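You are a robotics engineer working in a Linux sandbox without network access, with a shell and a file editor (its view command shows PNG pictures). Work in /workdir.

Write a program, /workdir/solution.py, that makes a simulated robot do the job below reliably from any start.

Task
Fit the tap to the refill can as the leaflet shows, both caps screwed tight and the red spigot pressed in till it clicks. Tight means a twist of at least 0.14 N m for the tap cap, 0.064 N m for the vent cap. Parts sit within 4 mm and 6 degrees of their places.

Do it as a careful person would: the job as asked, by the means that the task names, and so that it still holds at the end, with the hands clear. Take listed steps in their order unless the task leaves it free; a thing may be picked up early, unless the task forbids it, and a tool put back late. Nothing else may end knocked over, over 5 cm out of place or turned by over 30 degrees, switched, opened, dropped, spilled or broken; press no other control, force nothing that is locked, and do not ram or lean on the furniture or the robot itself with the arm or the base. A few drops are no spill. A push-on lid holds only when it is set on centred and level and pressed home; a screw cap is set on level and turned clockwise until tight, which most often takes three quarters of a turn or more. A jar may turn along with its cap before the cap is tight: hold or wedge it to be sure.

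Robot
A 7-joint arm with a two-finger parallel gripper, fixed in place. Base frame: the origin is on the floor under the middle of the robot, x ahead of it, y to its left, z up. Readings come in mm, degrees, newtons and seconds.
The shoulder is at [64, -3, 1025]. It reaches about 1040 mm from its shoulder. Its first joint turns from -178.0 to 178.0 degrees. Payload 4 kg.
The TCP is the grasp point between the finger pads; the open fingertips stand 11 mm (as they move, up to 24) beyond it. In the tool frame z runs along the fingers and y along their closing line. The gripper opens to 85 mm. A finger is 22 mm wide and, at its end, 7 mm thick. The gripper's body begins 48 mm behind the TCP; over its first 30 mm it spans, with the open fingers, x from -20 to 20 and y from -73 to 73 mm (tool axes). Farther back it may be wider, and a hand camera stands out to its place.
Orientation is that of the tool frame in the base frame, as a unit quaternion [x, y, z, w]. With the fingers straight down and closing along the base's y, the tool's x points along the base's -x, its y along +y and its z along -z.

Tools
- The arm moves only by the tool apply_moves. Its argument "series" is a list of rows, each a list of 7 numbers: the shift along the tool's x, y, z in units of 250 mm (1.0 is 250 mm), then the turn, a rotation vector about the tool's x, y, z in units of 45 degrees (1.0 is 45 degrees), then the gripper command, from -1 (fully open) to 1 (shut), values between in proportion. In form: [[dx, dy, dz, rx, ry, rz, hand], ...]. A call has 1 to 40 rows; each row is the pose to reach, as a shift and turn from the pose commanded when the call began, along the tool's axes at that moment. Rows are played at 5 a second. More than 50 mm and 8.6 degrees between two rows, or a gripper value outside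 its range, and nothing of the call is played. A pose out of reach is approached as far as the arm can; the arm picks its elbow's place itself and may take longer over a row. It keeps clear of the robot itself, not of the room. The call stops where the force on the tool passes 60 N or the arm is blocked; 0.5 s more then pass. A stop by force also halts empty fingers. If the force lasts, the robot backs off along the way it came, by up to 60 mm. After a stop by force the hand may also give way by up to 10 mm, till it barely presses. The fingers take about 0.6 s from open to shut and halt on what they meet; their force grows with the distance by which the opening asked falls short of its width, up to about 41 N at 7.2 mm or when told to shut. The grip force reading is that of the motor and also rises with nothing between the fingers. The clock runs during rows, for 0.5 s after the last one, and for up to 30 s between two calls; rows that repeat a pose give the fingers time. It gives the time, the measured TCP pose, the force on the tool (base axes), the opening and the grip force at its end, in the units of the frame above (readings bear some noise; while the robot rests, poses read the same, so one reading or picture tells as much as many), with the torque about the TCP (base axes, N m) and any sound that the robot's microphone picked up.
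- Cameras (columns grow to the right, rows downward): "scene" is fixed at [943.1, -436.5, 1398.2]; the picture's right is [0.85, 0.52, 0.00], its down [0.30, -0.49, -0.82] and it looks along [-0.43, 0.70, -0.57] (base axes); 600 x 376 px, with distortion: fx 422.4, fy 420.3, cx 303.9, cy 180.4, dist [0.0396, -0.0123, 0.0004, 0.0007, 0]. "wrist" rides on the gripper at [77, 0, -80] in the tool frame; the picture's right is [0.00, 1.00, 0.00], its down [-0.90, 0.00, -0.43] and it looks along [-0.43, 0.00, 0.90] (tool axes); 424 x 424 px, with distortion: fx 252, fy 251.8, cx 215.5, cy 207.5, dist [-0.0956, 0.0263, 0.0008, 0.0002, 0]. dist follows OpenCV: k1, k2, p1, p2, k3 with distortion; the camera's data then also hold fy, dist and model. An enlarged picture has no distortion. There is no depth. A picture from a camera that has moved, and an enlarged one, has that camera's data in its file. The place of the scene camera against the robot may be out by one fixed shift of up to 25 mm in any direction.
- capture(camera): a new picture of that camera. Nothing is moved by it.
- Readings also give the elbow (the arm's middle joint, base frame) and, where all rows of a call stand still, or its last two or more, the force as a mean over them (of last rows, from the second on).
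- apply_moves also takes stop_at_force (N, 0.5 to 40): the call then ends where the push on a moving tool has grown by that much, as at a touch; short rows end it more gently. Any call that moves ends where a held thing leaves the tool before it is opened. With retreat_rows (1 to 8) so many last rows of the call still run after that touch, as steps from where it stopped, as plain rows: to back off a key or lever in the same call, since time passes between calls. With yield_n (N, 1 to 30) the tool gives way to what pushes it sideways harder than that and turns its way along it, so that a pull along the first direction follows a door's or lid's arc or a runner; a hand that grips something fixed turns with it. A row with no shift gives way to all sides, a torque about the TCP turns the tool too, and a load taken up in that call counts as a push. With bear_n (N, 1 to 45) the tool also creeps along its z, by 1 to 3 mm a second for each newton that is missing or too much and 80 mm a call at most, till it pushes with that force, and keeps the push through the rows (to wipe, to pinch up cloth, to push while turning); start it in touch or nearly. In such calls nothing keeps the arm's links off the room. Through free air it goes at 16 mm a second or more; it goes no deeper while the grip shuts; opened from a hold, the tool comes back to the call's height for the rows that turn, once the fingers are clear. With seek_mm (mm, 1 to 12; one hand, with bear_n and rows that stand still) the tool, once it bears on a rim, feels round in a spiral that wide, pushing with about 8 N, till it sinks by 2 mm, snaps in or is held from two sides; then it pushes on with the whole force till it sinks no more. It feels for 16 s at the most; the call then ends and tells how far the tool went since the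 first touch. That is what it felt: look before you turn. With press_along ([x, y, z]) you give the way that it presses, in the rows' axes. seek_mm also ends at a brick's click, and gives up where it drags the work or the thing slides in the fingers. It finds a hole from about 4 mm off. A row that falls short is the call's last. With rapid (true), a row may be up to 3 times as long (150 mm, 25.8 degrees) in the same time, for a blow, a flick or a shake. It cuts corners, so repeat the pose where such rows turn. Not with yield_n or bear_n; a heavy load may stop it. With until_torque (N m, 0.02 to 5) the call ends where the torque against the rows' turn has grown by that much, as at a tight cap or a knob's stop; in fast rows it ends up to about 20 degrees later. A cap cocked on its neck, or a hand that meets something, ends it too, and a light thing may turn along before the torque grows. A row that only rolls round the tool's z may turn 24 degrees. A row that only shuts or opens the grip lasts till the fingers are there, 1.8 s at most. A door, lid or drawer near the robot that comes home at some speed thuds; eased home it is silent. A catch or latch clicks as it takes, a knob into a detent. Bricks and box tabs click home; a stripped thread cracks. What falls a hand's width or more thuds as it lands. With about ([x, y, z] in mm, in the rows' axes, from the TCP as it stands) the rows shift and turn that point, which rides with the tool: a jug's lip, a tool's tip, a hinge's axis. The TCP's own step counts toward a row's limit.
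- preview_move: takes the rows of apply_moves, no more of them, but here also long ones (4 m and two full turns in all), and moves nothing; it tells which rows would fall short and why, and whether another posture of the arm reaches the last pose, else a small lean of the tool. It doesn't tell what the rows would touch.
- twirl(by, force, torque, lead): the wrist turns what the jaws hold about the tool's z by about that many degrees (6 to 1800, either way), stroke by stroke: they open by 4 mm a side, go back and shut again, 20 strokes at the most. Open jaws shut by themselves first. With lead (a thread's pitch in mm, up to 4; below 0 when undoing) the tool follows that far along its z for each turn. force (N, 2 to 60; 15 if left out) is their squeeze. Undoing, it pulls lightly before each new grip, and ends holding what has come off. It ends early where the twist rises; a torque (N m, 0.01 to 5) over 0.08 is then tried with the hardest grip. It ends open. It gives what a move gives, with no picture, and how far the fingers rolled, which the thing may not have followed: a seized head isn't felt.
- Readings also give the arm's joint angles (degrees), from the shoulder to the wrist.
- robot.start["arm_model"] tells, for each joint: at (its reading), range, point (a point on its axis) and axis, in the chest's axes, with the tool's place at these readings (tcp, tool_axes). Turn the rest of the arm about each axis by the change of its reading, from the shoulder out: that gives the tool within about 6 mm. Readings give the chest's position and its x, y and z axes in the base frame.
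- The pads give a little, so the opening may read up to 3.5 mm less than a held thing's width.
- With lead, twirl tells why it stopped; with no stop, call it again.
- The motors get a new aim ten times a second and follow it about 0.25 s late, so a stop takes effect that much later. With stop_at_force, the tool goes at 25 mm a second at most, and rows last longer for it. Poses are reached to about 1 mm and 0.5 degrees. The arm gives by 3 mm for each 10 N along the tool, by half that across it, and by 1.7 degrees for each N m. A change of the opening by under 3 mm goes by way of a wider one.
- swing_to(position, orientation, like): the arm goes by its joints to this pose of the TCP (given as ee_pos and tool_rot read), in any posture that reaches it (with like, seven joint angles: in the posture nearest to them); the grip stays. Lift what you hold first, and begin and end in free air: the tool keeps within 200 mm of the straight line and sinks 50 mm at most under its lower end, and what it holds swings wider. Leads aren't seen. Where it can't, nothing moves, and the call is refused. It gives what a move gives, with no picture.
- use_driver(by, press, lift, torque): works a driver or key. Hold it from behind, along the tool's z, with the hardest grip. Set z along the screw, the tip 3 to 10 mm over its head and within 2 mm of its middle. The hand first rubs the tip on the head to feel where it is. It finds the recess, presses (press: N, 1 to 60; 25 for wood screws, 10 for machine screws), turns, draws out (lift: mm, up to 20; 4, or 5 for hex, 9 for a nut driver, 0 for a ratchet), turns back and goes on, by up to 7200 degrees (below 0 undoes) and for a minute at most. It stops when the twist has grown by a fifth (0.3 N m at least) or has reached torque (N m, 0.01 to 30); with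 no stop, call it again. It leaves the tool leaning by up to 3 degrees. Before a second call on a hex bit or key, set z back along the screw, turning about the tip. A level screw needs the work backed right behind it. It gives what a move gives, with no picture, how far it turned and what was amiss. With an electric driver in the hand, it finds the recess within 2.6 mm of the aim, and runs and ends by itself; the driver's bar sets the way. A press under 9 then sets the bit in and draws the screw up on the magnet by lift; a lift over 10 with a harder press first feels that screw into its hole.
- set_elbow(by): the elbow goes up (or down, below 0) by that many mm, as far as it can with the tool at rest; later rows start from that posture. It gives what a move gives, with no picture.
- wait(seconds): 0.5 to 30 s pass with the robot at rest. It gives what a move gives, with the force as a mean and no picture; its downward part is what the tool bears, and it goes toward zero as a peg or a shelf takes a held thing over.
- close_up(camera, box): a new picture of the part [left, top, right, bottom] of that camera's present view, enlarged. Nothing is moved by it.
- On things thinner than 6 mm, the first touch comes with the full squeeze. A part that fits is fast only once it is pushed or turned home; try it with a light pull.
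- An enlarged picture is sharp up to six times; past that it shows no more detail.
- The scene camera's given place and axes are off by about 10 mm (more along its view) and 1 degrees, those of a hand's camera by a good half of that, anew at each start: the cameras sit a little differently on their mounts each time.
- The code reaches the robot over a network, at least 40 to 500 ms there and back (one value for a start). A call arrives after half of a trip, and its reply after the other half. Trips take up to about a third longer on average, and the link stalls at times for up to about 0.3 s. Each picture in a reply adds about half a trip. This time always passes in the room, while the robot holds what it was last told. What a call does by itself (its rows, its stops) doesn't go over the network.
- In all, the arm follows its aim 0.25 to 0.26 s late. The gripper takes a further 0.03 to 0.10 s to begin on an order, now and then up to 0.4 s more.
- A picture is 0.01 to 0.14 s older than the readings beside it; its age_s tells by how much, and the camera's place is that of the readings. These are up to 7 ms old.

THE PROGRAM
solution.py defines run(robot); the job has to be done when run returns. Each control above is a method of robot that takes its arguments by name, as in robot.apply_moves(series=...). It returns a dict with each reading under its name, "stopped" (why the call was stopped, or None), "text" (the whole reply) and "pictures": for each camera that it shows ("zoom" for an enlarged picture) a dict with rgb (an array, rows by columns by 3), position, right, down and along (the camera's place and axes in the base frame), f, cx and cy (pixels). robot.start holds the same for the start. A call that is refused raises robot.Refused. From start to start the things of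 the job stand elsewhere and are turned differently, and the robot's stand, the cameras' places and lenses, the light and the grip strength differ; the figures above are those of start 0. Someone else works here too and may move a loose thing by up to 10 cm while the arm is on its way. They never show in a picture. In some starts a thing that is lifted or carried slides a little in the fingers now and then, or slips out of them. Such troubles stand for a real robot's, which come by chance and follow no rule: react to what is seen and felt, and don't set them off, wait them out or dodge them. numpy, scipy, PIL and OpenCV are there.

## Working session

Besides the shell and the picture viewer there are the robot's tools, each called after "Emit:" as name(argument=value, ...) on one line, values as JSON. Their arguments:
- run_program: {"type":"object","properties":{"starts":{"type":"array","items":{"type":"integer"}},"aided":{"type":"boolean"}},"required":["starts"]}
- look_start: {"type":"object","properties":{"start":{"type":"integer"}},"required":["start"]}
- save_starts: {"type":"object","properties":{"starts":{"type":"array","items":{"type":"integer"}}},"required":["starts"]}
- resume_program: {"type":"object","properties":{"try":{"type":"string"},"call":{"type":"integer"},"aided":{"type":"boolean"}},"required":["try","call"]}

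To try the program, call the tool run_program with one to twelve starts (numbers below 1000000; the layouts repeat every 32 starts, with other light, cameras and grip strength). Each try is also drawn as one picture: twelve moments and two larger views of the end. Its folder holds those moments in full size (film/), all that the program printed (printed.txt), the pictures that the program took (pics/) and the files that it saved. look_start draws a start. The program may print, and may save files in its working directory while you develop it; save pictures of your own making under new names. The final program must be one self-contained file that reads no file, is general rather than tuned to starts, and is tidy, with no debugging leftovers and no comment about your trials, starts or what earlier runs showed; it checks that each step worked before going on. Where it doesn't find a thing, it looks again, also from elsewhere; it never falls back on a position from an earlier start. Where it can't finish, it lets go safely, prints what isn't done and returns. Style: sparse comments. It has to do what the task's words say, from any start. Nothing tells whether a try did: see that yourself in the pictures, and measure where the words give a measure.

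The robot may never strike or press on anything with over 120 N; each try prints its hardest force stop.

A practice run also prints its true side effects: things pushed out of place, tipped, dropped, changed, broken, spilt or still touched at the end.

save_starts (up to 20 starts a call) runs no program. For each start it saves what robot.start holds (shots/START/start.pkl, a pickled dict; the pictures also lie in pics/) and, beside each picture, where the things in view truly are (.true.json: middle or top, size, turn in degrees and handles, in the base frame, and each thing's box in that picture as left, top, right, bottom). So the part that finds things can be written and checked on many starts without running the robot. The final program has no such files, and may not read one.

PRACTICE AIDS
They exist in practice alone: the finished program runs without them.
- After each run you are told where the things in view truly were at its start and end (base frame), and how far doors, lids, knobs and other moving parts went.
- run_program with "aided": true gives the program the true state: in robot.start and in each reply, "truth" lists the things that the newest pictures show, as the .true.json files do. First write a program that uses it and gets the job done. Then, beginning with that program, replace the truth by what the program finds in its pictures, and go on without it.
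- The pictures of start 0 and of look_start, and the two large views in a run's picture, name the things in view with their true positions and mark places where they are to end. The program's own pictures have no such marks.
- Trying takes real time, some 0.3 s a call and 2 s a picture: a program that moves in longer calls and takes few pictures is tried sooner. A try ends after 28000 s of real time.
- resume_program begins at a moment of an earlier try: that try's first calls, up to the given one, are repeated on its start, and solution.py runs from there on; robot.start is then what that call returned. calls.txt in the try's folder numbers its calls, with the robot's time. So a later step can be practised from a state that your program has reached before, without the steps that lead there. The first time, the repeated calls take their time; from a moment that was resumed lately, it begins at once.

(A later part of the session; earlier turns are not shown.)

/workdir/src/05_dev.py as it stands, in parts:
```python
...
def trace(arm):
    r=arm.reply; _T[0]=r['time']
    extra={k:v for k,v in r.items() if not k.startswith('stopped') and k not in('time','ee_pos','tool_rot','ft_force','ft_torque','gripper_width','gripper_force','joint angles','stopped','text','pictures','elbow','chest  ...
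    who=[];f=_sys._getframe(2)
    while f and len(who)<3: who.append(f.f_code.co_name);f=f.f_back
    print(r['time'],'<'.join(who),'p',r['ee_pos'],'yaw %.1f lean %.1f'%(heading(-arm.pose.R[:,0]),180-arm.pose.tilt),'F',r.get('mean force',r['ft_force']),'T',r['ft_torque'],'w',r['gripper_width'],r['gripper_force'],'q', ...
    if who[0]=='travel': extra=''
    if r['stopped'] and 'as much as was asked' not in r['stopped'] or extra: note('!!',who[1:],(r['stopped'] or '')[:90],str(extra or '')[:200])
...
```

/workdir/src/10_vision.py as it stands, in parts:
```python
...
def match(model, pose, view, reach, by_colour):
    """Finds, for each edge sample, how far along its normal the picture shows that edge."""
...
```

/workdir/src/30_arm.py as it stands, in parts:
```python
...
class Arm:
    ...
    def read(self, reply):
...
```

Emit:
run_program(starts=[64,65,66,69,72,79])

```text
start 64: the program ran to its end; ended at 888 s after 404 calls; force stops 0; side effects: none; picture: runs/033_start64/film.png
truly, at the start (base frame, mm): refill can middle [499.0, 398.0, 823.0], turned -178.0 degrees; strainer cup middle [645.0, 232.0, 761.0], turned 80.0 degrees; sealing ring middle [663.0, 31.0, 764.0], turned -49.0 degrees; tap cap middle [661.0, -78.0, 767.0], turned 17.0 degrees; tap spigot middle [551.0, 185.0, 761.0], turned -62.0 degrees; vent cap middle [741.0, -23.0, 758.0], turned -158.0 degrees; soap bar middle [103.0, 499.0, 751.0], turned -41.0 degrees; sample flask middle [169.0, 559.0, 750.0], turned -48.0 degrees
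truly, at the end (base frame, mm): refill can middle [500.0, 400.0, 823.0], turned -179.0 degrees; tap cap middle [566.0, 405.0, 918.0], turned 161.0 degrees; tap spigot middle [565.0, 402.0, 941.0], turned -18.0 degrees; vent cap middle [470.0, 399.0, 896.0], turned 135.0 degrees; soap bar middle [103.0, 499.0, 751.0], turned -41.0 degrees; sample flask middle [169.0, 559.0, 750.0], turned -48.0 degrees
The tap is fitted.

start 65: the program ran to its end; ended at 1227 s after 481 calls; force stops 1, the hardest at 75 N; side effects: ct vent on the floor; picture: runs/033_start65/film.png
truly, at the start (base frame, mm): refill can middle [482.0, 478.0, 823.0], turned 58.0 degrees; strainer cup middle [604.0, 383.0, 761.0], turned 1.0 degrees; sealing ring middle [667.0, 171.0, 764.0], turned -45.0 degrees; tap cap middle [574.0, 287.0, 765.0], turned -122.0 degrees; tap spigot middle [774.0, 122.0, 771.0], turned -16.0 degrees; vent cap middle [493.0, 306.0, 748.0], turned 108.0 degrees; soap bar middle [103.0, 640.0, 751.0], turned -41.0 degrees
truly, at the end (base frame, mm): refill can middle [457.0, 514.0, 823.0], turned 26.0 degrees; tap cap middle [400.0, 482.0, 918.0], turned 22.0 degrees; tap spigot middle [399.0, 485.0, 941.0], turned 21.0 degrees; vent cap middle [86.0, 241.0, 12.0], turned 47.0 degrees; soap bar middle [103.0, 640.0, 751.0], turned -41.0 degrees
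Stopped: the vent cap was not found. Not done: the vent cap screwed tight.

start 66: the program ran to its end; ended at 739 s after 385 calls; force stops 0; side effects: none; picture: runs/033_start66/film.png
truly, at the start (base frame, mm): refill can middle [489.0, 504.0, 823.0], turned 131.0 degrees; strainer cup middle [649.0, 363.0, 761.0], turned -36.0 degrees; sealing ring middle [674.0, 168.0, 764.0], turned -45.0 degrees; tap cap middle [464.0, 320.0, 765.0], turned 92.0 degrees; tap spigot middle [577.0, 286.0, 761.0], turned 148.0 degrees; vent cap middle [874.0, 81.0, 748.0], turned -12.0 degrees
truly, at the end (base frame, mm): refill can middle [490.0, 507.0, 823.0], turned 128.0 degrees; tap cap middle [534.0, 458.0, 918.0], turned 124.0 degrees; tap spigot middle [531.0, 456.0, 941.0], turned 124.0 degrees; vent cap middle [472.0, 530.0, 896.0], turned -77.0 degrees
The tap is fitted.

start 69: the program ran to its end; ended at 232 s after 90 calls; force stops 0; side effects: none; picture: runs/033_start69/film.png
truly, at the start (base frame, mm): refill can middle [455.0, 333.0, 823.0], turned -3.0 degrees; strainer cup middle [743.0, -71.0, 761.0], turned -134.0 degrees; sealing ring middle [623.0, 55.0, 764.0], turned -45.0 degrees; tap cap middle [839.0, 50.0, 769.0], turned 62.0 degrees; tap spigot middle [641.0, 206.0, 761.0], turned -179.0 degrees; vent cap middle [578.0, 241.0, 748.0], turned -1.0 degrees
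truly, at the end (base frame, mm): refill can middle [455.0, 333.0, 823.0], turned -3.0 degrees; strainer cup middle [389.0, 337.0, 892.0], turned -77.0 degrees; sealing ring middle [550.0, 239.0, 742.0], turned 110.0 degrees; tap cap middle [839.0, 50.0, 769.0], turned 62.0 degrees; tap spigot middle [641.0, 206.0, 761.0], turned -179.0 degrees; vent cap middle [588.0, 236.0, 748.0], turned 16.0 degrees
Stopped: the sealing ring lies where the hand cannot take it. Not done: the sealing ring on the strainer; the tap cap screwed tight; the spigot pressed in; the vent cap screwed tight.

start 72: the program ran to its end; ended at 1669 s after 757 calls; force stops 0; side effects: none; picture: runs/033_start72/film.png
truly, at the start (base frame, mm): refill can middle [474.0, 531.0, 823.0], turned -88.0 degrees; strainer cup middle [545.0, 330.0, 761.0], turned 31.0 degrees; sealing ring middle [627.0, 207.0, 764.0], turned -52.0 degrees; tap cap middle [633.0, 397.0, 765.0], turned 138.0 degrees; tap spigot middle [725.0, 137.0, 771.0], turned -48.0 degrees; vent cap middle [773.0, 59.0, 748.0], turned -171.0 degrees; tap parts board middle [700.0, 211.0, 758.0], turned -52.0 degrees
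truly, at the end (base frame, mm): refill can middle [470.0, 544.0, 823.0], turned -96.0 degrees; tap cap middle [473.0, 609.0, 918.0], turned -97.0 degrees; tap spigot middle [477.0, 609.0, 941.0], turned 84.0 degrees; vent cap middle [467.0, 515.0, 896.0], turned 144.0 degrees; tap parts board middle [700.0, 211.0, 758.0], turned -52.0 degrees
The tap is fitted.

start 79: the program ran to its end; ended at 808 s after 424 calls; force stops 0; side effects: none; picture: runs/033_start79/film.png
truly, at the start (base frame, mm): refill can middle [625.0, 244.0, 823.0], turned -136.0 degrees; strainer cup middle [801.0, 55.0, 771.0], turned -24.0 degrees; sealing ring middle [687.0, 105.0, 764.0], turned -43.0 degrees; tap cap middle [730.0, 171.0, 775.0], turned -45.0 degrees; tap spigot middle [777.0, -40.0, 761.0], turned 51.0 degrees; vent cap middle [668.0, 28.0, 748.0], turned 158.0 degrees
truly, at the end (base frame, mm): refill can middle [626.0, 248.0, 823.0], turned -141.0 degrees; tap cap middle [674.0, 292.0, 918.0], turned -140.0 degrees; tap spigot middle [676.0, 289.0, 941.0], turned 40.0 degrees; vent cap middle [603.0, 229.0, 896.0], turned 78.0 degrees
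The tap is fitted.
```

```bash
cd /workdir; python3 sm.py 33:65 33:69 | cut -c1-3000
```

```text
033_start65 [1216] Stopped: the vent cap was not found. Not done: the vent cap screwed tight. 
   [87]hover [-0.1 0.77 0. ] 0.01 0.0 | [102]rec strainer tilt 0.5 sup 0.0 ov 0.0 | [139]pick strainer 28/28 | [139]travel 24 -7.8 [530.79 349.25 818.19] -37 | [172]lowered [0.2 0.16 7.03] 0.1 [ 1.1 0.6 -0.3] False | [187]ex stra -0.4,0.2,131.7 t0 | [226]in hand [-0.91 0.63 -0.77] [-5.84 0.04 -0.03] 0.74 0.81 0.97 46.7 | [264]ex seal -0.3,0.1,169.3 t1 | TURNED 749 T[0.42, 0.53] regrips 3 | [492]ex tap 0.1,0.1,152.9 t0 y-5 | [509]pick spigot 7/7 | [537] [follow, carry] row 26: the held thing left the tool | [565]rec spigot tilt 78.9 sup 0.81 ov 0.92 | [565]pick spigot 90/12 | [604]gripped 29.3 40.0  | [605]NOWAY | [628]in hand [ 2.45 2.08 -8.5 ] [-37.61 -0.38 -6.67] 1.0 0.99 0.88 25.0 | [628]target [ 0.92 -0.13 0. ] 0.0 0.0 0.99 | [650]NOWAY | [663]target [0.76 0.79 0. ] 0.0 0.0 0.88 | [669]lowered [ 0.12 0.31 -5.56] 0.6 [-1.4 0.6 0.7] True | [686]ex spig 0.0,-0.2,181.5 t0 y-69 | [692]hover [ 0.48 -0.09 0. ] 0.99 0.42 | [715]lowered [ 0.49 -0.15 -4.81] 0.0 [0.1 0.8 0.8] True | [718] [lower, fit_spigot] row 9: {heard: snap} | [735]ex spig -0.2,-0.1,180.3 t0 y-5 | [765]travel 11 -4.4 [493.38 305.66 795.48] -63 | [793] [follow, carry] row 24: the held thing left the tool | [793]travel 11 -3.8 [ 558.52 396.85 1092.79] 12 | [820]rec vent tilt 179.7 sup 0.97 ov 0.88 | [820]pick vent 144/36 | [835]put down [32 | [835]NOWAY | [835]travel 32 -6.3 [310.81 512.31 789.44] -136 | [845] [follow, travel] {out of reach, approached as far as the arm can: row 9 (row 9: joint 6 at its end (1 is at | [845]in hand [-0.72 -0.23 -0.21] [ 0.77 5.52 -0.56] 0.89 0.89 0.98 24.7 | [849] [line, settle] row 15: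 the force on the tool passed its limit at 75 N (the readings are from a | [860] [grip, release] {heard: thud, thud, thud} | [873]rec vent tilt 110.1 sup 0.22 ov 0.0 | [911]rec vent tilt 50.9 sup 0.46 ov 0.55 | [934]rec vent tilt 58.2 sup 0.2 ov 0.45 | [955]rec vent tilt 1.2 sup 0.17 ov 0.31 | [988]rec vent tilt 40.3 sup 0.42 ov 0.63 | [1009]rec vent tilt 75.3 sup 0.33 ov 0.54 | [1027]rec vent tilt 35.1 sup 0.3 ov 0.63 | [1077]rec vent tilt 86.3 sup 0.43 ov 0.62 | [1094]rec vent tilt 165.5 sup 0.53 ov 0.47 | [1151]rec vent tilt 52.8 sup 0.27 ov 0.63 | [1164]rec vent tilt 107.9 sup 0.27 ov 0.58 | [1216]rec vent tilt 155.2 sup 0.57 ov 0.48 
033_start69 [221] Stopped: the sealing ring lies where the hand cannot take it. Not done: the sealing ring on the strainer; the tap cap screwed tight; the spigot pressed in; the vent cap screwed tight. 
   [64]can [389.83 336.9 739.57] -3.27 sup [0.61, 0.72, 0.94] | [131]ex stra -0.8,0.1,131.6 t0 | [146]pick sealing 0/5 | [160]in hand [-0.44 0.43 0.07] [ 8.99 -2.71 -9.07] 0.81 0.83 0.95 46.1 | [173] [follow, carry] row 20: the held thing left the tool{heard: thud} 
```

View /workdir/runs/033_start65/film.png

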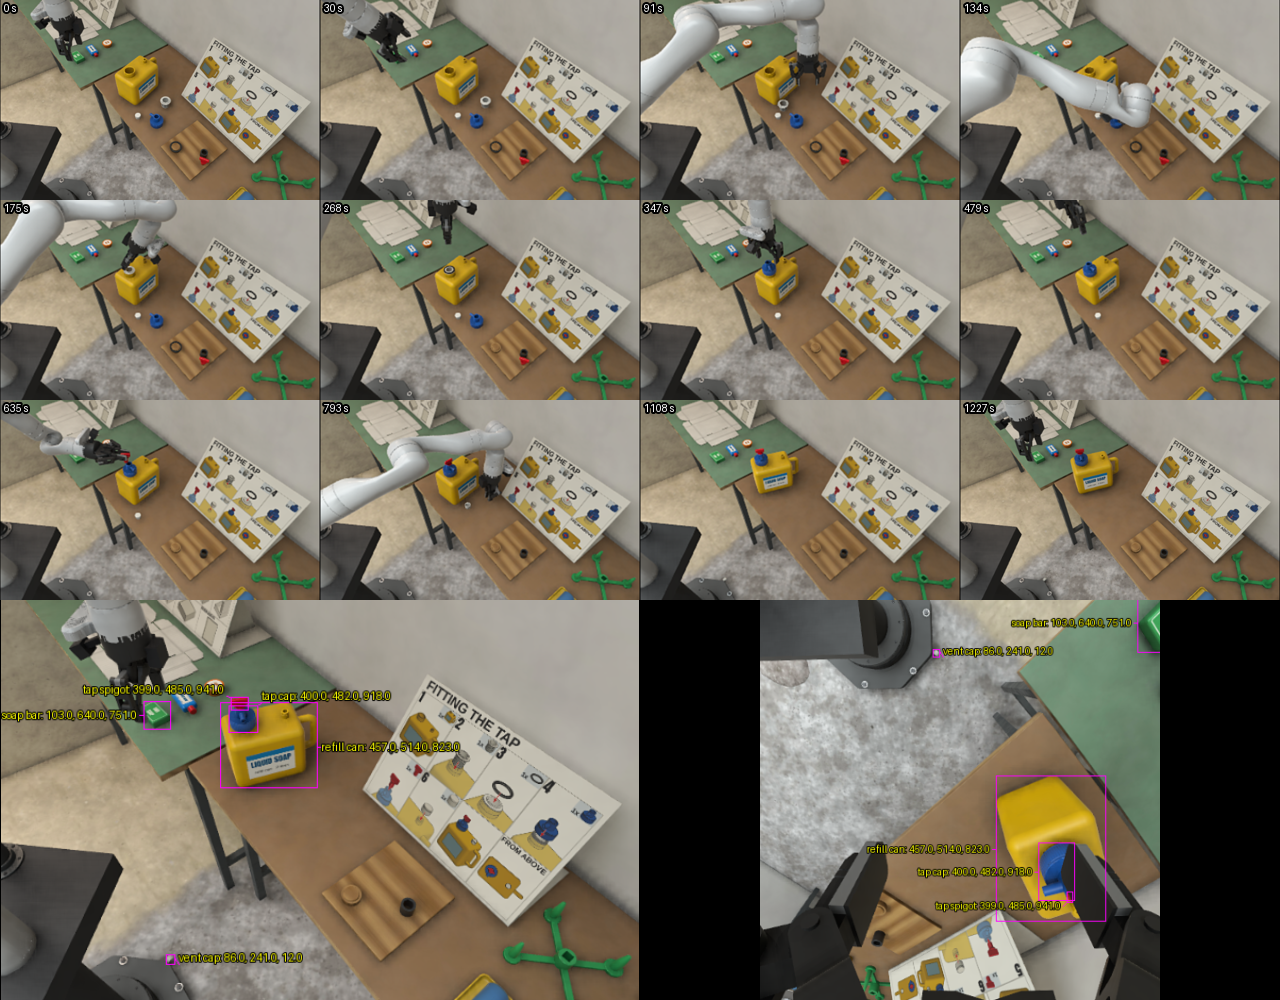

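```bash
cd /workdir; awk '$1>760 && $1<866' runs/033_start65/trace.txt | cut -c1-420; awk -F'[][]' '$2>760 && $2<866' runs/033_start65/notes.txt | cut -c1-200; echo; awk -F'[][]' '$2>150' runs/033_start69/notes.txt | cut -c1-200
```

```text
765.0 play<follow<travel p [445.8, 262.5, 895.2] yaw 115.7 lean 26.7 F [0.27, 0.09, 0.27] T [-0.03, 0.02, -0.03] w 22.8 0.1 q [14, 23, -10, 118, -37, 25, -58]  
771.5 play<follow<travel p [492.8, 304.3, 784.2] yaw 152.7 lean 1.0 F [-0.04, 0.12, -1.03] T [0.03, -0.03, -0.01] w 38.7 0.0 q [35, 47, 0, 87, 0, 47, -62]  
772.5 play<line<settle p [492.9, 304.4, 784.6] yaw 152.7 lean 1.0 F [0.32, -0.04, 0.33] T [-0.01, 0.01, 0.02] w 38.7 0.1 q [35, 47, 0, 87, 0, 47, -62]  
773.5 play<line<settle p [492.8, 305.4, 790.7] yaw 152.7 lean 1.0 F [-0.2, 0.4, 1.0] T [0.01, 0.0, 0.0] w 38.7 0.1 q [35, 46, 0, 87, 0, 48, -62]  
774.4 play<line<settle p [492.9, 305.3, 794.2] yaw 152.7 lean 1.0 F [0.8, 0.0, 0.5] T [0.01, -0.01, -0.01] w 38.7 0.1 q [35, 46, 0, 86, 0, 48, -62]  
775.4 play<line<settle p [493.2, 305.3, 794.9] yaw 152.7 lean 1.0 F [-0.2, 0.5, 0.4] T [0.0, 0.01, -0.02] w 38.7 0.1 q [35, 46, 0, 86, 0, 48, -62]  
777.6 play<line<pick p [492.6, 305.6, 766.7] yaw 152.7 lean 1.1 F [0.6, -0.2, 0.0] T [-0.02, -0.02, 0.01] w 38.7 0.1 q [35, 49, 0, 87, -1, 45, -62]  
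779.4 play<grip<pick p [492.7, 305.6, 767.2] yaw 152.7 lean 0.9 F [-0.04, 0.08, 0.1] T [0.03, 0.01, -0.01] w 24.9 27.4 q [35, 49, 0, 87, -1, 45, -62]  
780.9 play<line<pick p [493.6, 305.9, 785.5] yaw 152.7 lean 1.1 F [-0.3, -0.3, 0.2] T [0.01, 0.04, -0.03] w 24.9 28.4 q [35, 47, 0, 86, -1, 48, -62]  
792.8 play<follow<carry p [618.6, 401.9, 796.3] yaw -142.7 lean 5.1 F [-0.5, 1.3, 1.7] T [-0.03, -0.04, 0.02] w 17.1 0.0 q [34, 74, -11, 23, 10, 88, -1] stopped in row 24: the held thing left the tool; the commanded pose is 
796.8 play<follow<travel p [559.5, 396.3, 1092.2] yaw -126.3 lean 10.7 F [0.07, -0.08, 0.4] T [0.03, 0.0, 0.01] w 60.0 0.0 q [39, 44, -11, 34, 16, 96, 10]  
800.3 play<follow<travel p [641.9, 239.7, 1052.0] yaw -164.8 lean 29.4 F [0.08, 0.02, -0.22] T [0.01, 0.0, -0.02] w 60.0 0.0 q [2, 47, -19, 44, -15, 89, 1]  
804.8 play<follow<travel p [496.6, 243.6, 1028.9] yaw -93.6 lean 38.0 F [-0.27, 0.18, -0.21] T [0.04, -0.01, -0.01] w 60.0 0.1 q [-23, 14, -48, 112, -17, 25, 73]  
806.7 follow<travel<look p [496.6, 243.8, 1029.2] yaw -93.6 lean 38.0 F [0.0, 0.0, 0.3] T [-0.01, 0.02, -0.02] w 60.0 0.1 q [-2, 10, -22, 113, -33, 29, 87]  {'out of reach, approached as far as the arm can': 'row 1'}
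811.5 play<follow<travel p [559.9, 348.7, 914.3] yaw -70.9 lean 7.7 F [0.51, 0.26, -0.07] T [-0.01, 0.01, 0.0] w 60.0 0.0 q [32, 54, -9, 45, 8, 89, 70]  
815.6 play<follow<travel p [567.2, 254.0, 870.3] yaw -128.8 lean 37.8 F [0.03, -0.23, -0.03] T [-0.01, 0.03, 0.0] w 60.0 0.1 q [2, 56, -14, 64, -24, 77, 52]  
819.8 play<follow<travel p [495.4, 251.0, 869.8] yaw -94.6 lean 34.5 F [-0.17, -0.21, -0.3] T [-0.01, -0.03, -0.04] w 60.0 0.0 q [-11, 35, -35, 117, -35, 13, 100]  
828.1 play<follow<travel p [551.6, 350.8, 791.9] yaw 148.5 lean 36.0 F [0.2, -0.05, -0.41] T [0.02, 0.03, -0.01] w 39.1 0.0 q [22, 72, 3, 40, -31, 92, -47]  
829.1 play<line<settle p [551.7, 350.7, 792.1] yaw 148.5 lean 36.0 F [0.43, 0.04, 0.12] T [0.03, 0.01, 0.0] w 39.1 0.1 q [22, 72, 4, 40, -31, 92, -47]  
830.0 play<line<settle p [550.7, 349.5, 792.2] yaw 148.5 lean 36.0 F [0.3, 0.8, -0.3] T [0.02, -0.02, -0.01] w 39.1 0.0 q [22, 72, 3, 40, -31, 92, -47]  
832.3 play<line<pick p [537.0, 359.3, 768.5] yaw 148.5 lean 36.0 F [1.0, -0.6, 0.3] T [0.02, 0.02, -0.04] w 39.1 0.1 q [23, 72, 3, 44, -32, 88, -46]  
833.9 play<grip<pick p [537.1, 359.0, 768.3] yaw 148.5 lean 36.0 F [-0.16, -0.1, 0.26] T [0.01, 0.01, -0.01] w 24.7 28.1 q [23, 72, 3, 44, -32, 88, -46]  
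835.4 play<line<pick p [537.1, 358.9, 786.8] yaw 148.5 lean 36.0 F [1.0, -0.5, 0.0] T [-0.03, -0.01, 0.0] w 24.7 27.3 q [23, 70, 3, 44, -31, 89, -46]  
844.9 play<follow<travel p [505.0, 343.6, 1096.1] yaw 148.4 lean 36.0 F [-0.3, -0.5, 0.9] T [0.01, 0.0, -0.01] w 24.7 27.3 q [15, 57, -42, 23, -1, 117, -76]  {'out of reach, approached as far as the arm can': 'row 9 (row 9: joint 6 at its end (1 is at the shoulder); short by 6.0 mm and 1.0 degrees)'}
849.0 play<line<settle p [419.7, 428.4, 985.7] yaw 146.3 lean 8.8 F [-0.4, -1.1, 2.7] T [-0.03, -0.08, -0.04] w 24.7 27.2 q [39, 35, -26, 73, 23, 71, -101] stopped in row 15: the force on the tool passed its limit at 75 N (the 
851.0 play<line<lower p [322.7, 503.5, 980.0] yaw 146.2 lean 8.6 F [0.5, 0.5, 0.1] T [-0.03, -0.05, 0.0] w 24.4 26.2 q [53, 38, -26, 69, 25, 75, -114]  
858.2 play<lower<put_down p [321.7, 502.9, 906.0] yaw 146.3 lean 8.7 F [-0.4, -0.3, 1.2] T [0.0, 0.05, 0.0] w 24.4 26.6 q [54, 41, -24, 77, 26, 64, -117] stopped in row 32: the force on the tool changed by as much as was ask 
859.8 play<grip<release p [321.6, 503.9, 905.8] yaw 146.3 lean 8.7 F [-0.21, -0.22, -0.17] T [0.01, 0.02, -0.02] w 39.7 0.1 q [54, 42, -24, 77, 26, 64, -117]  {'heard': 'thud, thud, thud'}
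861.2 play<line<release p [321.5, 503.5, 938.4] yaw 146.3 lean 8.6 F [-0.4, 0.0, 0.1] T [-0.02, 0.0, 0.01] w 39.7 0.1 q [54, 40, -24, 74, 25, 68, -115]  
864.0 play<follow<travel p [304.3, 509.4, 1047.4] yaw 128.2 lean 5.1 F [-0.18, -0.38, 0.39] T [0.03, -0.02, 0.01] w 39.7 0.1 q [50, 35, -24, 60, 11, 83, -123]  
[765]   recognise vent cap [492.95 305.53 749.08] tilt 0.6 yaw 9 sup 0.96 ov 0.92 sh 0.96
[765]   attune [ 0.01 -0.    0.   -0.   -0.   -0.02] [0.93, 1.0, 0.95]
[765]   holds 72 1.7
[765] pick vent cap lean 0 w 25 tool lean 1 roll -63
[765] travel 11 -4.4 [493.38 305.66 795.48] -63
[775]   hover [ 0.62 -0.07  0.  ] 1.0 0.93
[779]   gripped 24.9 27.4 [-0.04  0.08  0.1 ]
[781]   in hand [0.34 0.2  0.36] [-0.05 -0.25  0.  ] 1.0 1.0 0.93 24.9
[781] carry 14 [(22, 53), (42, 106), (37, 119), (34, 115), (34, 103), (32, 56), (28, 32), (38, 32), (27, 33), (26, 40), (30, 73), (32, 85)]
[793] !! ['follow', 'carry'] stopped in row 24: the held thing left the tool; the commanded pose is now the measured on 
[793] travel 11 -3.8 [ 558.52  396.85 1092.79] 12
[797] travel 9 72.0 [ 641.16  239.32 1053.19] 7
[800] travel 13 72.0 [ 496.32  243.94 1029.13] 94
[807] !! ['travel', 'look']  {'out of reach, approached as far as the arm can': 'row 1'}
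[807]   candidate vent cap 0.97 [526.56 362.37 753.47]
[807]   candidate vent cap 0.71 [684.06  47.37 763.47]
[807]   candidate vent cap 0.63 [654.06 732.37 753.47]
[807] travel 12 13.4 [559.95 348.6  913.98] 73
[812] travel 11 19.8 [566.31 252.93 869.71] 59
[816] travel 10 11.9 [494.61 250.31 869.62] 133
[820]   recognise vent cap [526.76 364.89 748.32] tilt 179.7 yaw -55 sup 0.97 ov 0.88 sh 0.94
[820]   attune [-0. -0.  0. -0.  0. -0.] [0.97, 0.95, 1.0]
[820]   holds 15 inf
[820] pick vent cap lean 144 w 25 tool lean 36 roll -47
[820] travel 27 2.0 [551.02 349.47 791.88] -48
[830]   hover [ 1.   -0.56  0.  ] 0.93 0.79
[834]   gripped 24.7 28.1 [-0.16 -0.1   0.26]
[835]   in hand [-0.03 -0.29  0.02] [ 0.2   1.57 -0.11] 0.94 0.94 0.67 24.7
[835] put down [320.26 506.41 751.97] 90 tool lean 52
[835] carry 10 []
[835] travel 32 -6.3 [310.81 512.31 789.44] -136
[845] !! ['follow', 'travel']  {'out of reach, approached as far as the arm can': 'row 9 (row 9: joint 6 at its end (1 is at the shoulder); short by 6.0 mm and 1.0 degrees)'}
[845]   in hand [-0.72 -0.23 -0.21] [ 0.77  5.52 -0.56] 0.89 0.89 0.98 24.7
[849] !! ['line', 'settle'] stopped in row 15: the force on the tool passed its limit at 75 N (the readings are from a 
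[858]   lowered [   0.62 -136.9     0.76] 39.5 [-0.4 -0.3  1.2] False
[860] !! ['grip', 'release']  {'heard': 'thud, thud, thud'}
[861] travel 5 2.0 [ 304.65  509.17 1046.42] -114
[864] travel 10 72.0 [195.27 542.78 974.38] -122

[155]   hover [0.3  0.44 0.  ] 0.76 0.96
[159]   gripped 46.1 21.3 [0.42 0.1  0.21]
[160]   in hand [-0.44  0.43  0.07] [ 8.99 -2.71 -9.07] 0.81 0.83 0.95 46.1
[160] carry 7 [(29, 198), (29, 158), (33, 162), (43, 209), (27, 158), (27, 152), (26, 160)]
[173] !! ['follow', 'carry'] stopped in row 20: the held thing left the tool; the commanded pose is now the measured on {'heard': 'thud'}
[173] travel 7 6.1 [ 519.42  255.15 1087.28] 101
[176] travel 12 72.0 [ 612.2   114.69 1028.46] 66
[180] travel 12 72.0 [ 427.96   86.39 1008.9 ] 120
[187] !! ['travel', 'look']  {'out of reach, approached as far as the arm can': 'row 1'}
[187]   candidate sealing ring 0.92 [549.83 239.4  743.57]
[187]   candidate sealing ring 0.37 [584.83 236.9  743.57]
[187]   candidate sealing ring 0.28 [474.83 451.9  763.57]
[187] travel 13 23.9 [569.59 222.89 896.73] 111
[193] travel 20 6.6 [479.02 137.99 837.51] 106
[198] travel 13 13.4 [606.16 150.32 857.65] 66
[203]   recognise sealing ring [550.1  239.11 741.2 ] tilt 0.6 yaw 5 sup 0.88 ov 0.7 sh 0.93
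[203]   attune [-0.01 -0.1   0.11  0.1  -0.29 -0.06] [0.94, 1.0, 0.78]
[203]   holds 0 inf
[203] travel 8 33.0 [571.42 207.99 892.09] 69
[211] travel 11 33.0 [540.01 129.36 850.85] 65
[215] travel 19 22.1 [539.76 204.67 892.53] 121
[221]   recognise sealing ring [549.89 239.36 741.75] tilt 1.1 yaw -5 sup 0.84 ov 0.66 sh 0.92
[221]   attune [-0.   -0.03  0.04  0.01 -0.13 -0.01] [0.71, 0.92, 0.88]
[221]   holds 0 inf
[221] travel 10 23.0 [ 432.8   88.9 1121.6] 167
```

```bash
cd /workdir; awk '$1>735 && $1<773' runs/033_start65/trace.txt | cut -c1-300; awk -F'[][]' '$2>734 && $2<766' runs/033_start65/notes.txt | grep travel; cat > t38.py <<'E'
import glob,re,numpy as np
for d in sorted(glob.glob('runs/029_*')+glob.glob('runs/03[23]_*')):
    L=open(d+'/trace.txt').read().splitlines();N=[n for n in open(d+'/notes.txt') if re.match(r'\[\d+\] travel',n)]
    T=[]
    for l in L:
        m=re.match(r'(\S+) (\S+) p \[(.*?)\].* q (\[.*?\])(.*)',l)
        if m: T.append((float(m[1]),m[2],np.array(eval(m[3])),m[4],m[5]))
    out=[]
    for n in N:
        t=int(n[1:n.index(']')]);g=np.array(re.search(r'\[([^\]]*)\]',n[n.index('travel'):])[1].split(),float);rows=int(n.split()[2])
        c=[x for x in T if x[0]>t+0.5 and x[1]=='play<follow<travel'][:1+(rows+1)//40]
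        if c:
            e=np.linalg.norm(c[-1][2]-g)
            if e>4: out.append('%d:%.0f%s'%(t,e,'*' if 'reach' in c[-1][4] else 's' if 'stop' in c[-1][4] else ''))
    print(d[5:],len(N),' '.join(out))
E
python3 t38.py; grep -h "out of reach" runs/03[23]_*/trace.txt | grep -v "'row 1'}" | sed 's/.*q \[/[/' | cut -c1-260 | head -20
```

```text
739.3 play<follow<travel p [483.2, 419.8, 1086.2] yaw -148.8 lean 8.6 F [0.28, 0.02, 0.6] T [-0.02, -0.01, 0.01] w 22.8 0.0 q [37, 46, -13, 30, 1, 105, -15]  
743.7 play<follow<travel p [361.7, 480.6, 1058.2] yaw -107.7 lean 32.4 F [-0.1, 0.26, 0.02] T [0.0, 0.01, -0.01] w 22.8 0.1 q [71, 38, -8, 60, 37, 90, -7]  
747.6 play<follow<travel p [422.2, 470.4, 1083.2] yaw -139.5 lean 12.9 F [0.34, 0.05, 0.12] T [-0.02, -0.01, -0.01] w 22.8 0.1 q [57, 44, -7, 35, 18, 103, -18]  
752.9 play<follow<travel p [478.8, 290.6, 906.6] yaw -159.2 lean 5.7 F [0.05, -0.1, -0.37] T [-0.02, -0.04, 0.0] w 22.8 0.1 q [30, 38, -8, 79, 3, 69, -16]  
758.0 play<follow<travel p [421.2, 278.1, 889.2] yaw -79.3 lean 30.7 F [0.13, -0.11, -0.06] T [-0.01, 0.05, -0.04] w 22.8 0.0 q [50, 24, -6, 120, 60, 33, -3]  
765.0 play<follow<travel p [445.8, 262.5, 895.2] yaw 115.7 lean 26.7 F [0.27, 0.09, 0.27] T [-0.03, 0.02, -0.03] w 22.8 0.1 q [14, 23, -10, 118, -37, 25, -58]  
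771.5 play<follow<travel p [492.8, 304.3, 784.2] yaw 152.7 lean 1.0 F [-0.04, 0.12, -1.03] T [0.03, -0.03, -0.01] w 38.7 0.0 q [35, 47, 0, 87, 0, 47, -62]  
772.5 play<line<settle p [492.9, 304.4, 784.6] yaw 152.7 lean 1.0 F [0.32, -0.04, 0.33] T [-0.01, 0.01, 0.02] w 38.7 0.1 q [35, 47, 0, 87, 0, 47, -62]  
[735] travel 11 72.0 [ 482.08  419.95 1097.5 ] -12
[739] travel 11 72.0 [ 361.34  480.05 1069.25] -4
[744] travel 8 72.0 [ 420.69  469.62 1094.2 ] -16
[748] travel 10 0.4 [478.03 291.26 917.11] -13
[753] travel 15 15.0 [421.01 278.9  899.65] 1
[758] travel 25 27.4 [445.33 262.11 905.51] -53
[765] travel 11 -4.4 [493.38 305.66 795.48] -63
029_start70 71 289:6 328:6 365:5 402:12 405:12 409:14 412:13 416:13 419:12 424:15 482:10 484:11 488:10 492:11 497:11 501:11 504:10 508:13 512:12 518:12 626:5 648:6 670:6
029_start71 84 18:175* 20:382* 35:4 338:7 363:7 386:8 411:7 470:8 494:8 518:7 546:12 680:13 682:13 686:14 692:14 695:13 701:11 705:10 711:13 715:12 721:13 763:5 787:7 811:8 830:8 853:8
029_start73 78 326:6 362:6 408:8 434:10 437:13 441:12 445:12 449:11 454:13 458:12 463:13 468:11 472:11 511:11 513:10 517:9 523:9 528:7 531:7 535:5 542:7 611:6 633:5 660:5 683:8
029_start75 76 32:5 136:5 353:7 397:5 435:11 438:12 442:12 446:11 450:12 454:13 459:16 522:10 525:9 529:11 534:11 540:11 544:11 547:12 552:12 556:11 562:13 687:8 706:6 727:7 753:6 821:4
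029_start76 73 371:5 416:4 459:9 462:9 468:10 473:11 478:11 483:10 488:11 494:11 498:12 504:12 551:9 553:8 558:10 564:9 568:10 574:10 578:8 585:9 590:8 595:9 614:169* 659:5 687:4 718:4 744:5
029_start77 97 348:4 387:4 435:7 438:8 443:7 446:5 450:7 455:8 460:11 466:10 471:11 477:12 638:7 642:9 646:6 651:7 655:5 659:7 663:8 667:6 672:8 677:7 742:5 768:5 793:5
032_start104 75 574:7 619:7 658:7 696:7 733:7 774:7 862:12 866:11 872:12 878:12 886:12 893:13 1144:7 1180:6 1212:7
032_start64 85 18:5 23:6 26:4 30:5 34:4 60:5 794:7 849:5 902:6 962:14 1086:12 1090:11 1096:11 1101:13 1107:13 1114:11 1122:9 1130:9 1137:9 1146:9 1211:6 1249:5 1287:5 1324:6
032_start65 7 
032_start66 7 
032_start67 83 20:4 24:4 27:5 30:6 61:4 189:4 739:5 803:10 846:12 851:11 859:10 867:10 875:12 882:11 889:17 907:4 916:4 998:7 1002:9 1008:8 1014:7 1021:9 1029:9 1035:8 1042:9 1048:8 1056:7 1115:5 1180:4
032_start68 71 482:5 542:6 743:12 747:12 754:11 761:12 768:11 775:11 782:11 793:11 799:12 806:9 814:9 821:9 829:10 909:6 949:8 984:7 1020:6 1057:6 1101:9
032_start69 82 248:5 587:5
032_start71 10 18:171* 20:377*
032_start72 7 
032_start74 7 19:147* 20:354*
032_start78 7 
032_start79 123 102:5 632:5 925:6 962:6 1001:8 1040:5 1298:14 1302:14 1367:5 1442:5 1478:5 1511:5 1544:7
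033_start64 84 30:4 161:4 363:6 405:6 449:5 491:15 581:13 584:12 588:12 594:12 598:11 603:11 608:11 616:11 621:11 628:10 726:6 748:4 772:5 798:7
033_start65 153 347:6 390:6 434:6 468:13 471:11 475:12 479:12 483:11 487:11 492:18 555:4 723:12 726:12 730:10 735:11 739:11 744:11 748:11 753:10 758:10 765:11 835:400*
033_start66 77 322:7 359:5 402:10 433:13 436:14 440:16 515:13 517:13 521:11 598:6 624:7 649:6 675:10
033_start69 31 187:5
033_start72 126 312:4 916:6 944:8 970:6 999:7 1027:7 1056:8 1087:10 1118:13 1144:13 1239:13 1531:6 1556:7 1578:7
033_start79 85 55:5 120:4 331:5 392:7 422:6 450:7 473:7 502:15 585:13 587:11 591:11 597:12 601:11 605:10 609:12 614:10 618:10 624:11 663:5 687:5 708:6 726:5
[175, -44, 90, 58, 53, 108, -37]  {'out of reach, approached as far as the arm can': 'row 2 (row 2: joint 1 at its end (1 is at the shoulder); short by 5.0 mm and 2.0 degrees)'}
[175, -44, 90, 58, 53, 109, -36]  {'out of reach, approached as far as the arm can': 'row 2 (row 2: joint 1 at its end (1 is at the shoulder); short by 20.0 mm and 7.0 degrees)'}
[175, -40, 96, 61, 49, 106, -28]  {'out of reach, approached as far as the arm can': 'row 4 (row 4: joint 1 at its end (1 is at the shoulder); short by 14.0 mm and 6.0 degrees)'}
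[175, -40, 96, 61, 49, 106, -28]  {'out of reach, approached as far as the arm can': 'row 2 (row 2: joint 1 at its end (1 is at the shoulder); short by 19.0 mm and 7.0 degrees)'}
[15, 57, -42, 23, -1, 117, -76]  {'out of reach, approached as far as the arm can': 'row 9 (row 9: joint 6 at its end (1 is at the shoulder); short by 6.0 mm and 1.0 degrees)'}
```

```bash
cd /workdir; awk '$1>712 && $1<727' runs/033_start65/trace.txt | cut -c1-200; echo; awk '$1>460 && $1<472' runs/033_start65/trace.txt | cut -c1-200; echo;  awk '$1>338 && $1<362' runs/033_start65/trace.txt | cut -c1-200; echo; awk '$1>716 && $1<732' runs/033_start64/trace.txt | cut -c1-200;  echo; awk '$1>16 && $1<32' runs/032_start71/trace.txt | cut -c1-150; head -3 runs/032_start71/trace.txt | cut -c1-200; head -8 runs/032_start71/notes.txt | cut -c1-100
```

```text
714.8 play<lower<deliver p [449.3, 424.4, 979.8] yaw -131.3 lean 1.0 F [0.1, 0.8, 0.8] T [0.06, -0.01, 0.0] w 8.0 39.3 q [40, 41, -17, 60, 11, 81, -6]  
715.7 play<line<lower p [448.5, 424.5, 977.0] yaw -131.3 lean 0.8 F [1.0, 0.2, 0.6] T [0.03, -0.06, 0.06] w 8.0 40.1 q [40, 41, -17, 60, 11, 80, -6]  
718.3 play<lower<fit_spigot p [448.6, 424.2, 971.5] yaw -131.3 lean 0.5 F [-1.1, 0.6, -0.5] T [0.2, -0.18, -0.01] w 8.0 39.9 q [40, 41, -17, 62, 11, 79, -6] stopped in row 9: the force on the tool cha
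720.2 play<press<fit_spigot p [448.6, 424.2, 971.5] yaw -131.4 lean 0.4 F [-3.09, -3.81, 12.46] T [0.06, -0.04, 0.0] w 8.0 40.0 q [40, 41, -17, 62, 11, 79, -6]  
722.2 play<grip<release p [448.5, 424.2, 971.5] yaw -131.4 lean 0.3 F [-0.26, -0.2, 0.0] T [-0.01, 0.0, -0.03] w 22.8 0.1 q [40, 41, -17, 62, 11, 78, -6]  
723.4 play<line<release p [448.6, 424.1, 989.8] yaw -131.3 lean 0.9 F [0.6, 0.3, 0.0] T [-0.01, 0.01, -0.02] w 22.8 0.0 q [40, 41, -16, 58, 11, 83, -5]  
726.4 play<follow<travel p [460.8, 387.0, 1071.0] yaw -146.7 lean 17.8 F [-0.08, -0.12, 0.68] T [-0.02, -0.04, -0.01] w 22.8 0.0 q [31, 46, -17, 36, -3, 108, -13]  

461.6 play<roll_cap<drive p [446.7, 422.6, 917.0] yaw -165.2 lean 0.1 F [-1.0, -2.6, 2.6] T [0.53, -0.04, -0.13] w 55.3 37.8 q [54, 42, 13, 70, -9, 70, -26] stopped in row 10: the torque grew by the a
463.0 play<roll_cap<tighten_cap p [447.6, 424.0, 917.0] yaw -167.1 lean 0.5 F [-3.2, -2.4, 17.7] T [-0.32, 0.11, 0.42] w 55.3 37.7 q [54, 42, 13, 70, -9, 69, -28]  
464.4 play<roll_cap<tighten_cap p [448.0, 424.7, 916.6] yaw -169.8 lean 0.5 F [-1.8, 0.0, 17.8] T [-0.35, 0.11, 0.53] w 55.3 38.0 q [55, 42, 14, 70, -10, 69, -31]  
466.4 play<grip<release p [448.0, 424.6, 916.5] yaw -169.7 lean 0.6 F [-0.3, -0.06, -0.07] T [0.01, 0.02, -0.02] w 69.9 0.0 q [55, 42, 14, 70, -10, 69, -31]  
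467.9 play<line<release p [447.4, 423.4, 962.6] yaw -171.1 lean 0.2 F [-0.3, -0.1, 1.1] T [-0.02, -0.03, 0.0] w 69.9 0.0 q [54, 40, 14, 65, -9, 76, -32]  
470.7 play<follow<travel p [478.5, 417.1, 1084.7] yaw -150.3 lean 8.2 F [-0.25, -0.01, 0.67] T [0.01, 0.0, 0.03] w 69.9 0.0 q [43, 43, 7, 36, -13, 103, -11]  

338.2 play<lower<deliver p [447.7, 422.5, 927.2] yaw 130.6 lean 0.4 F [0.5, -0.1, 0.2] T [-0.01, 0.01, -0.02] w 56.4 23.4 q [52, 41, 8, 68, -6, 71, -93] stopped in row 13: the force on the tool change
339.6 play<grip<screw p [447.7, 422.5, 927.3] yaw 130.6 lean 0.4 F [-0.21, 0.01, 0.42] T [0.01, 0.01, 0.01] w 56.4 39.1 q [52, 41, 8, 68, -6, 71, -93]  
343.6 play<roll_cap<drive p [447.6, 422.2, 926.2] yaw 70.3 lean 0.3 F [-1.4, -2.2, 7.7] T [-0.1, 0.06, 0.0] w 56.4 38.6 q [59, 42, 23, 69, -16, 72, -146]  
345.6 play<grip<release p [447.6, 422.2, 926.2] yaw 70.3 lean 0.1 F [0.16, -0.09, -0.03] T [0.01, 0.0, 0.03] w 72.0 0.0 q [59, 42, 23, 69, -16, 72, -146]  
347.2 play<line<release p [447.8, 422.2, 978.9] yaw 70.3 lean 0.1 F [-0.3, 0.7, -0.1] T [-0.02, 0.01, 0.02] w 72.0 0.1 q [58, 40, 23, 63, -15, 80, -147]  
356.3 play<follow<travel p [448.2, 423.5, 977.6] yaw -16.7 lean 0.1 F [0.7, 1.1, -0.6] T [-0.02, -0.04, 0.01] w 71.0 0.0 q [32, 44, -35, 61, 24, 82, 101]  
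357.2 play<follow<travel p [448.1, 423.7, 978.0] yaw -16.7 lean 0.0 F [0.0, -0.21, -0.1] T [-0.03, -0.03, 0.04] w 71.0 0.0 q [32, 44, -35, 61, 24, 82, 101]  
358.2 play<line<settle p [448.0, 423.7, 977.9] yaw -16.7 lean 0.0 F [-0.09, -0.26, 0.25] T [-0.03, 0.02, -0.01] w 71.0 0.1 q [32, 44, -35, 61, 24, 82, 101]  
359.1 play<line<settle p [447.9, 422.3, 981.4] yaw -16.7 lean 0.0 F [-0.8, -0.2, -0.5] T [0.0, 0.03, 0.0] w 71.0 0.1 q [32, 43, -35, 61, 23, 82, 101]  
360.0 play<line<settle p [448.1, 422.4, 982.8] yaw -16.7 lean 0.0 F [0.0, 0.2, 0.9] T [-0.02, -0.01, 0.0] w 71.0 0.0 q [32, 43, -35, 61, 23, 82, 101]  
361.0 play<line<settle p [446.9, 422.4, 984.5] yaw -16.7 lean 0.0 F [-0.6, -1.3, 0.8] T [0.0, 0.01, 0.01] w 71.0 0.1 q [32, 43, -35, 61, 23, 82, 101]  

718.9 play<lower<deliver p [469.6, 398.0, 919.9] yaw -30.6 lean 1.1 F [2.5, 0.6, 1.2] T [0.03, -0.09, 0.02] w 24.4 33.2 q [43, 42, -2, 69, 2, 70, 104] stopped in row 15: the force on the tool changed 
720.3 play<grip<screw p [469.6, 398.0, 919.9] yaw -30.5 lean 1.0 F [2.54, 1.0, 0.14] T [0.0, -0.07, 0.03] w 24.4 33.2 q [43, 42, -2, 69, 2, 70, 104]  
722.9 play<roll_cap<drive p [469.5, 397.8, 919.4] yaw -60.3 lean 0.7 F [0.1, 0.9, 8.3] T [0.02, -0.01, 0.04] w 24.4 32.1 q [46, 42, 4, 69, -2, 70, 77]  
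724.8 play<grip<release p [469.6, 397.8, 919.4] yaw -60.3 lean 0.7 F [0.06, 0.22, -0.16] T [0.0, 0.0, 0.01] w 39.6 0.1 q [46, 42, 4, 69, -2, 70, 77]  
726.0 play<line<release p [468.7, 396.6, 939.1] yaw -60.8 lean 1.2 F [0.5, -0.6, -0.5] T [0.01, 0.03, -0.03] w 39.6 0.1 q [46, 41, 4, 67, -2, 74, 77]  
729.4 play<follow<travel p [468.0, 397.5, 938.3] yaw -120.8 lean 0.8 F [0.11, 0.05, -0.14] T [0.0, -0.01, 0.04] w 39.6 0.0 q [53, 41, 18, 68, -12, 74, 24]  
730.4 play<line<settle p [468.0, 397.5, 938.4] yaw -120.7 lean 0.8 F [-0.04, 0.05, 0.13] T [-0.03, -0.02, 0.0] w 39.6 0.3 q [53, 41, 18, 68, -12, 74, 24]  
731.3 play<line<settle p [468.8, 397.5, 941.8] yaw -120.8 lean 0.8 F [0.2, -1.0, -0.4] T [0.02, 0.0, -0.03] w 39.6 0.0 q [53, 41, 18, 67, -12, 74, 24]  

17.4 play<follow<travel p [518.3, 247.4, 1156.3] yaw -161.8 lean 5.6 F [-0.29, -0.15, 0.26] T [-0.02, 0.0, 0.02] w 85.1 0.1 q [176, -39, 103, 55, 43, 
18.3 follow<travel<overview p [518.2, 247.4, 1156.5] yaw -161.8 lean 5.6 F [0.6, -0.8, -0.1] T [-0.03, -0.01, -0.01] w 85.1 0.2 q [176, -39, 103, 55, 
19.6 play<follow<travel p [508.5, 254.0, 1151.5] yaw -156.8 lean 5.8 F [-0.4, -0.3, -0.5] T [-0.02, -0.03, -0.02] w 85.1 0.0 q [175, -44, 90, 58, 53, 
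20.6 play<follow<travel p [506.8, 255.6, 1152.8] yaw -155.9 lean 5.8 F [0.7, 0.5, -0.6] T [-0.01, 0.03, 0.03] w 85.1 0.1 q [175, -44, 90, 58, 53, 109,
25.9 play<follow<travel p [373.4, 294.8, 1093.5] yaw -10.2 lean 28.8 F [-0.17, -0.22, -0.11] T [0.0, 0.0, -0.02] w 85.1 0.0 q [161, -51, 55, 109, 67, 
28.9 follow<travel<overview p [373.5, 294.8, 1093.4] yaw -10.2 lean 28.9 F [0.1, 0.0, -0.8] T [-0.02, 0.04, -0.01] w 85.1 0.0 q [114, -11, 60, 109, 18
0.0 __init__<__init__<run p [368.4, 76.5, 1139.3] yaw -0.0 lean 0.0 F [0.9, 0.4, 0.2] T [-0.04, -0.01, -0.01] w 85.1 0.1 q [118, -24, 73, 90, 23, 96, 137]  
8.2 play<follow<travel p [568.5, -104.2, 1154.9] yaw 88.1 lean 5.7 F [-0.08, -0.22, 0.06] T [0.03, -0.01, 0.01] w 85.1 0.0 q [148, -28, 144, 55, 17, 96, -89]  
9.6 follow<travel<overview p [568.5, -104.1, 1155.0] yaw 88.2 lean 5.7 F [-0.2, 0.2, 0.3] T [0.02, -0.01, 0.02] w 85.1 0.1 q [154, -26, 158, 55, 10, 95, -84]  {'out of reach, approached as far as the 
[0] travel 36 72.0 [ 569.06 -105.16 1154.8 ] -80
[10] !! ['travel', 'overview']  {'out of reach, approached as far as the arm can': 'row 1'}
[10] travel 8 72.0 [ 524.84   68.11 1104.8 ] -60
[13] !! ['travel', 'overview']  {'out of reach, approached as far as the arm can': 'row 1'}
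[13] travel 15 72.0 [ 517.51  246.79 1154.8 ] -10
[18] !! ['travel', 'overview']  {'out of reach, approached as far as the arm can': 'row 1'}
[18] travel 14 72.0 [ 378.91  358.57 1114.8 ] 40
[20] !! ['follow', 'travel']  {'out of reach, approached as far as the arm can': 'row 2 (row 2: join
```

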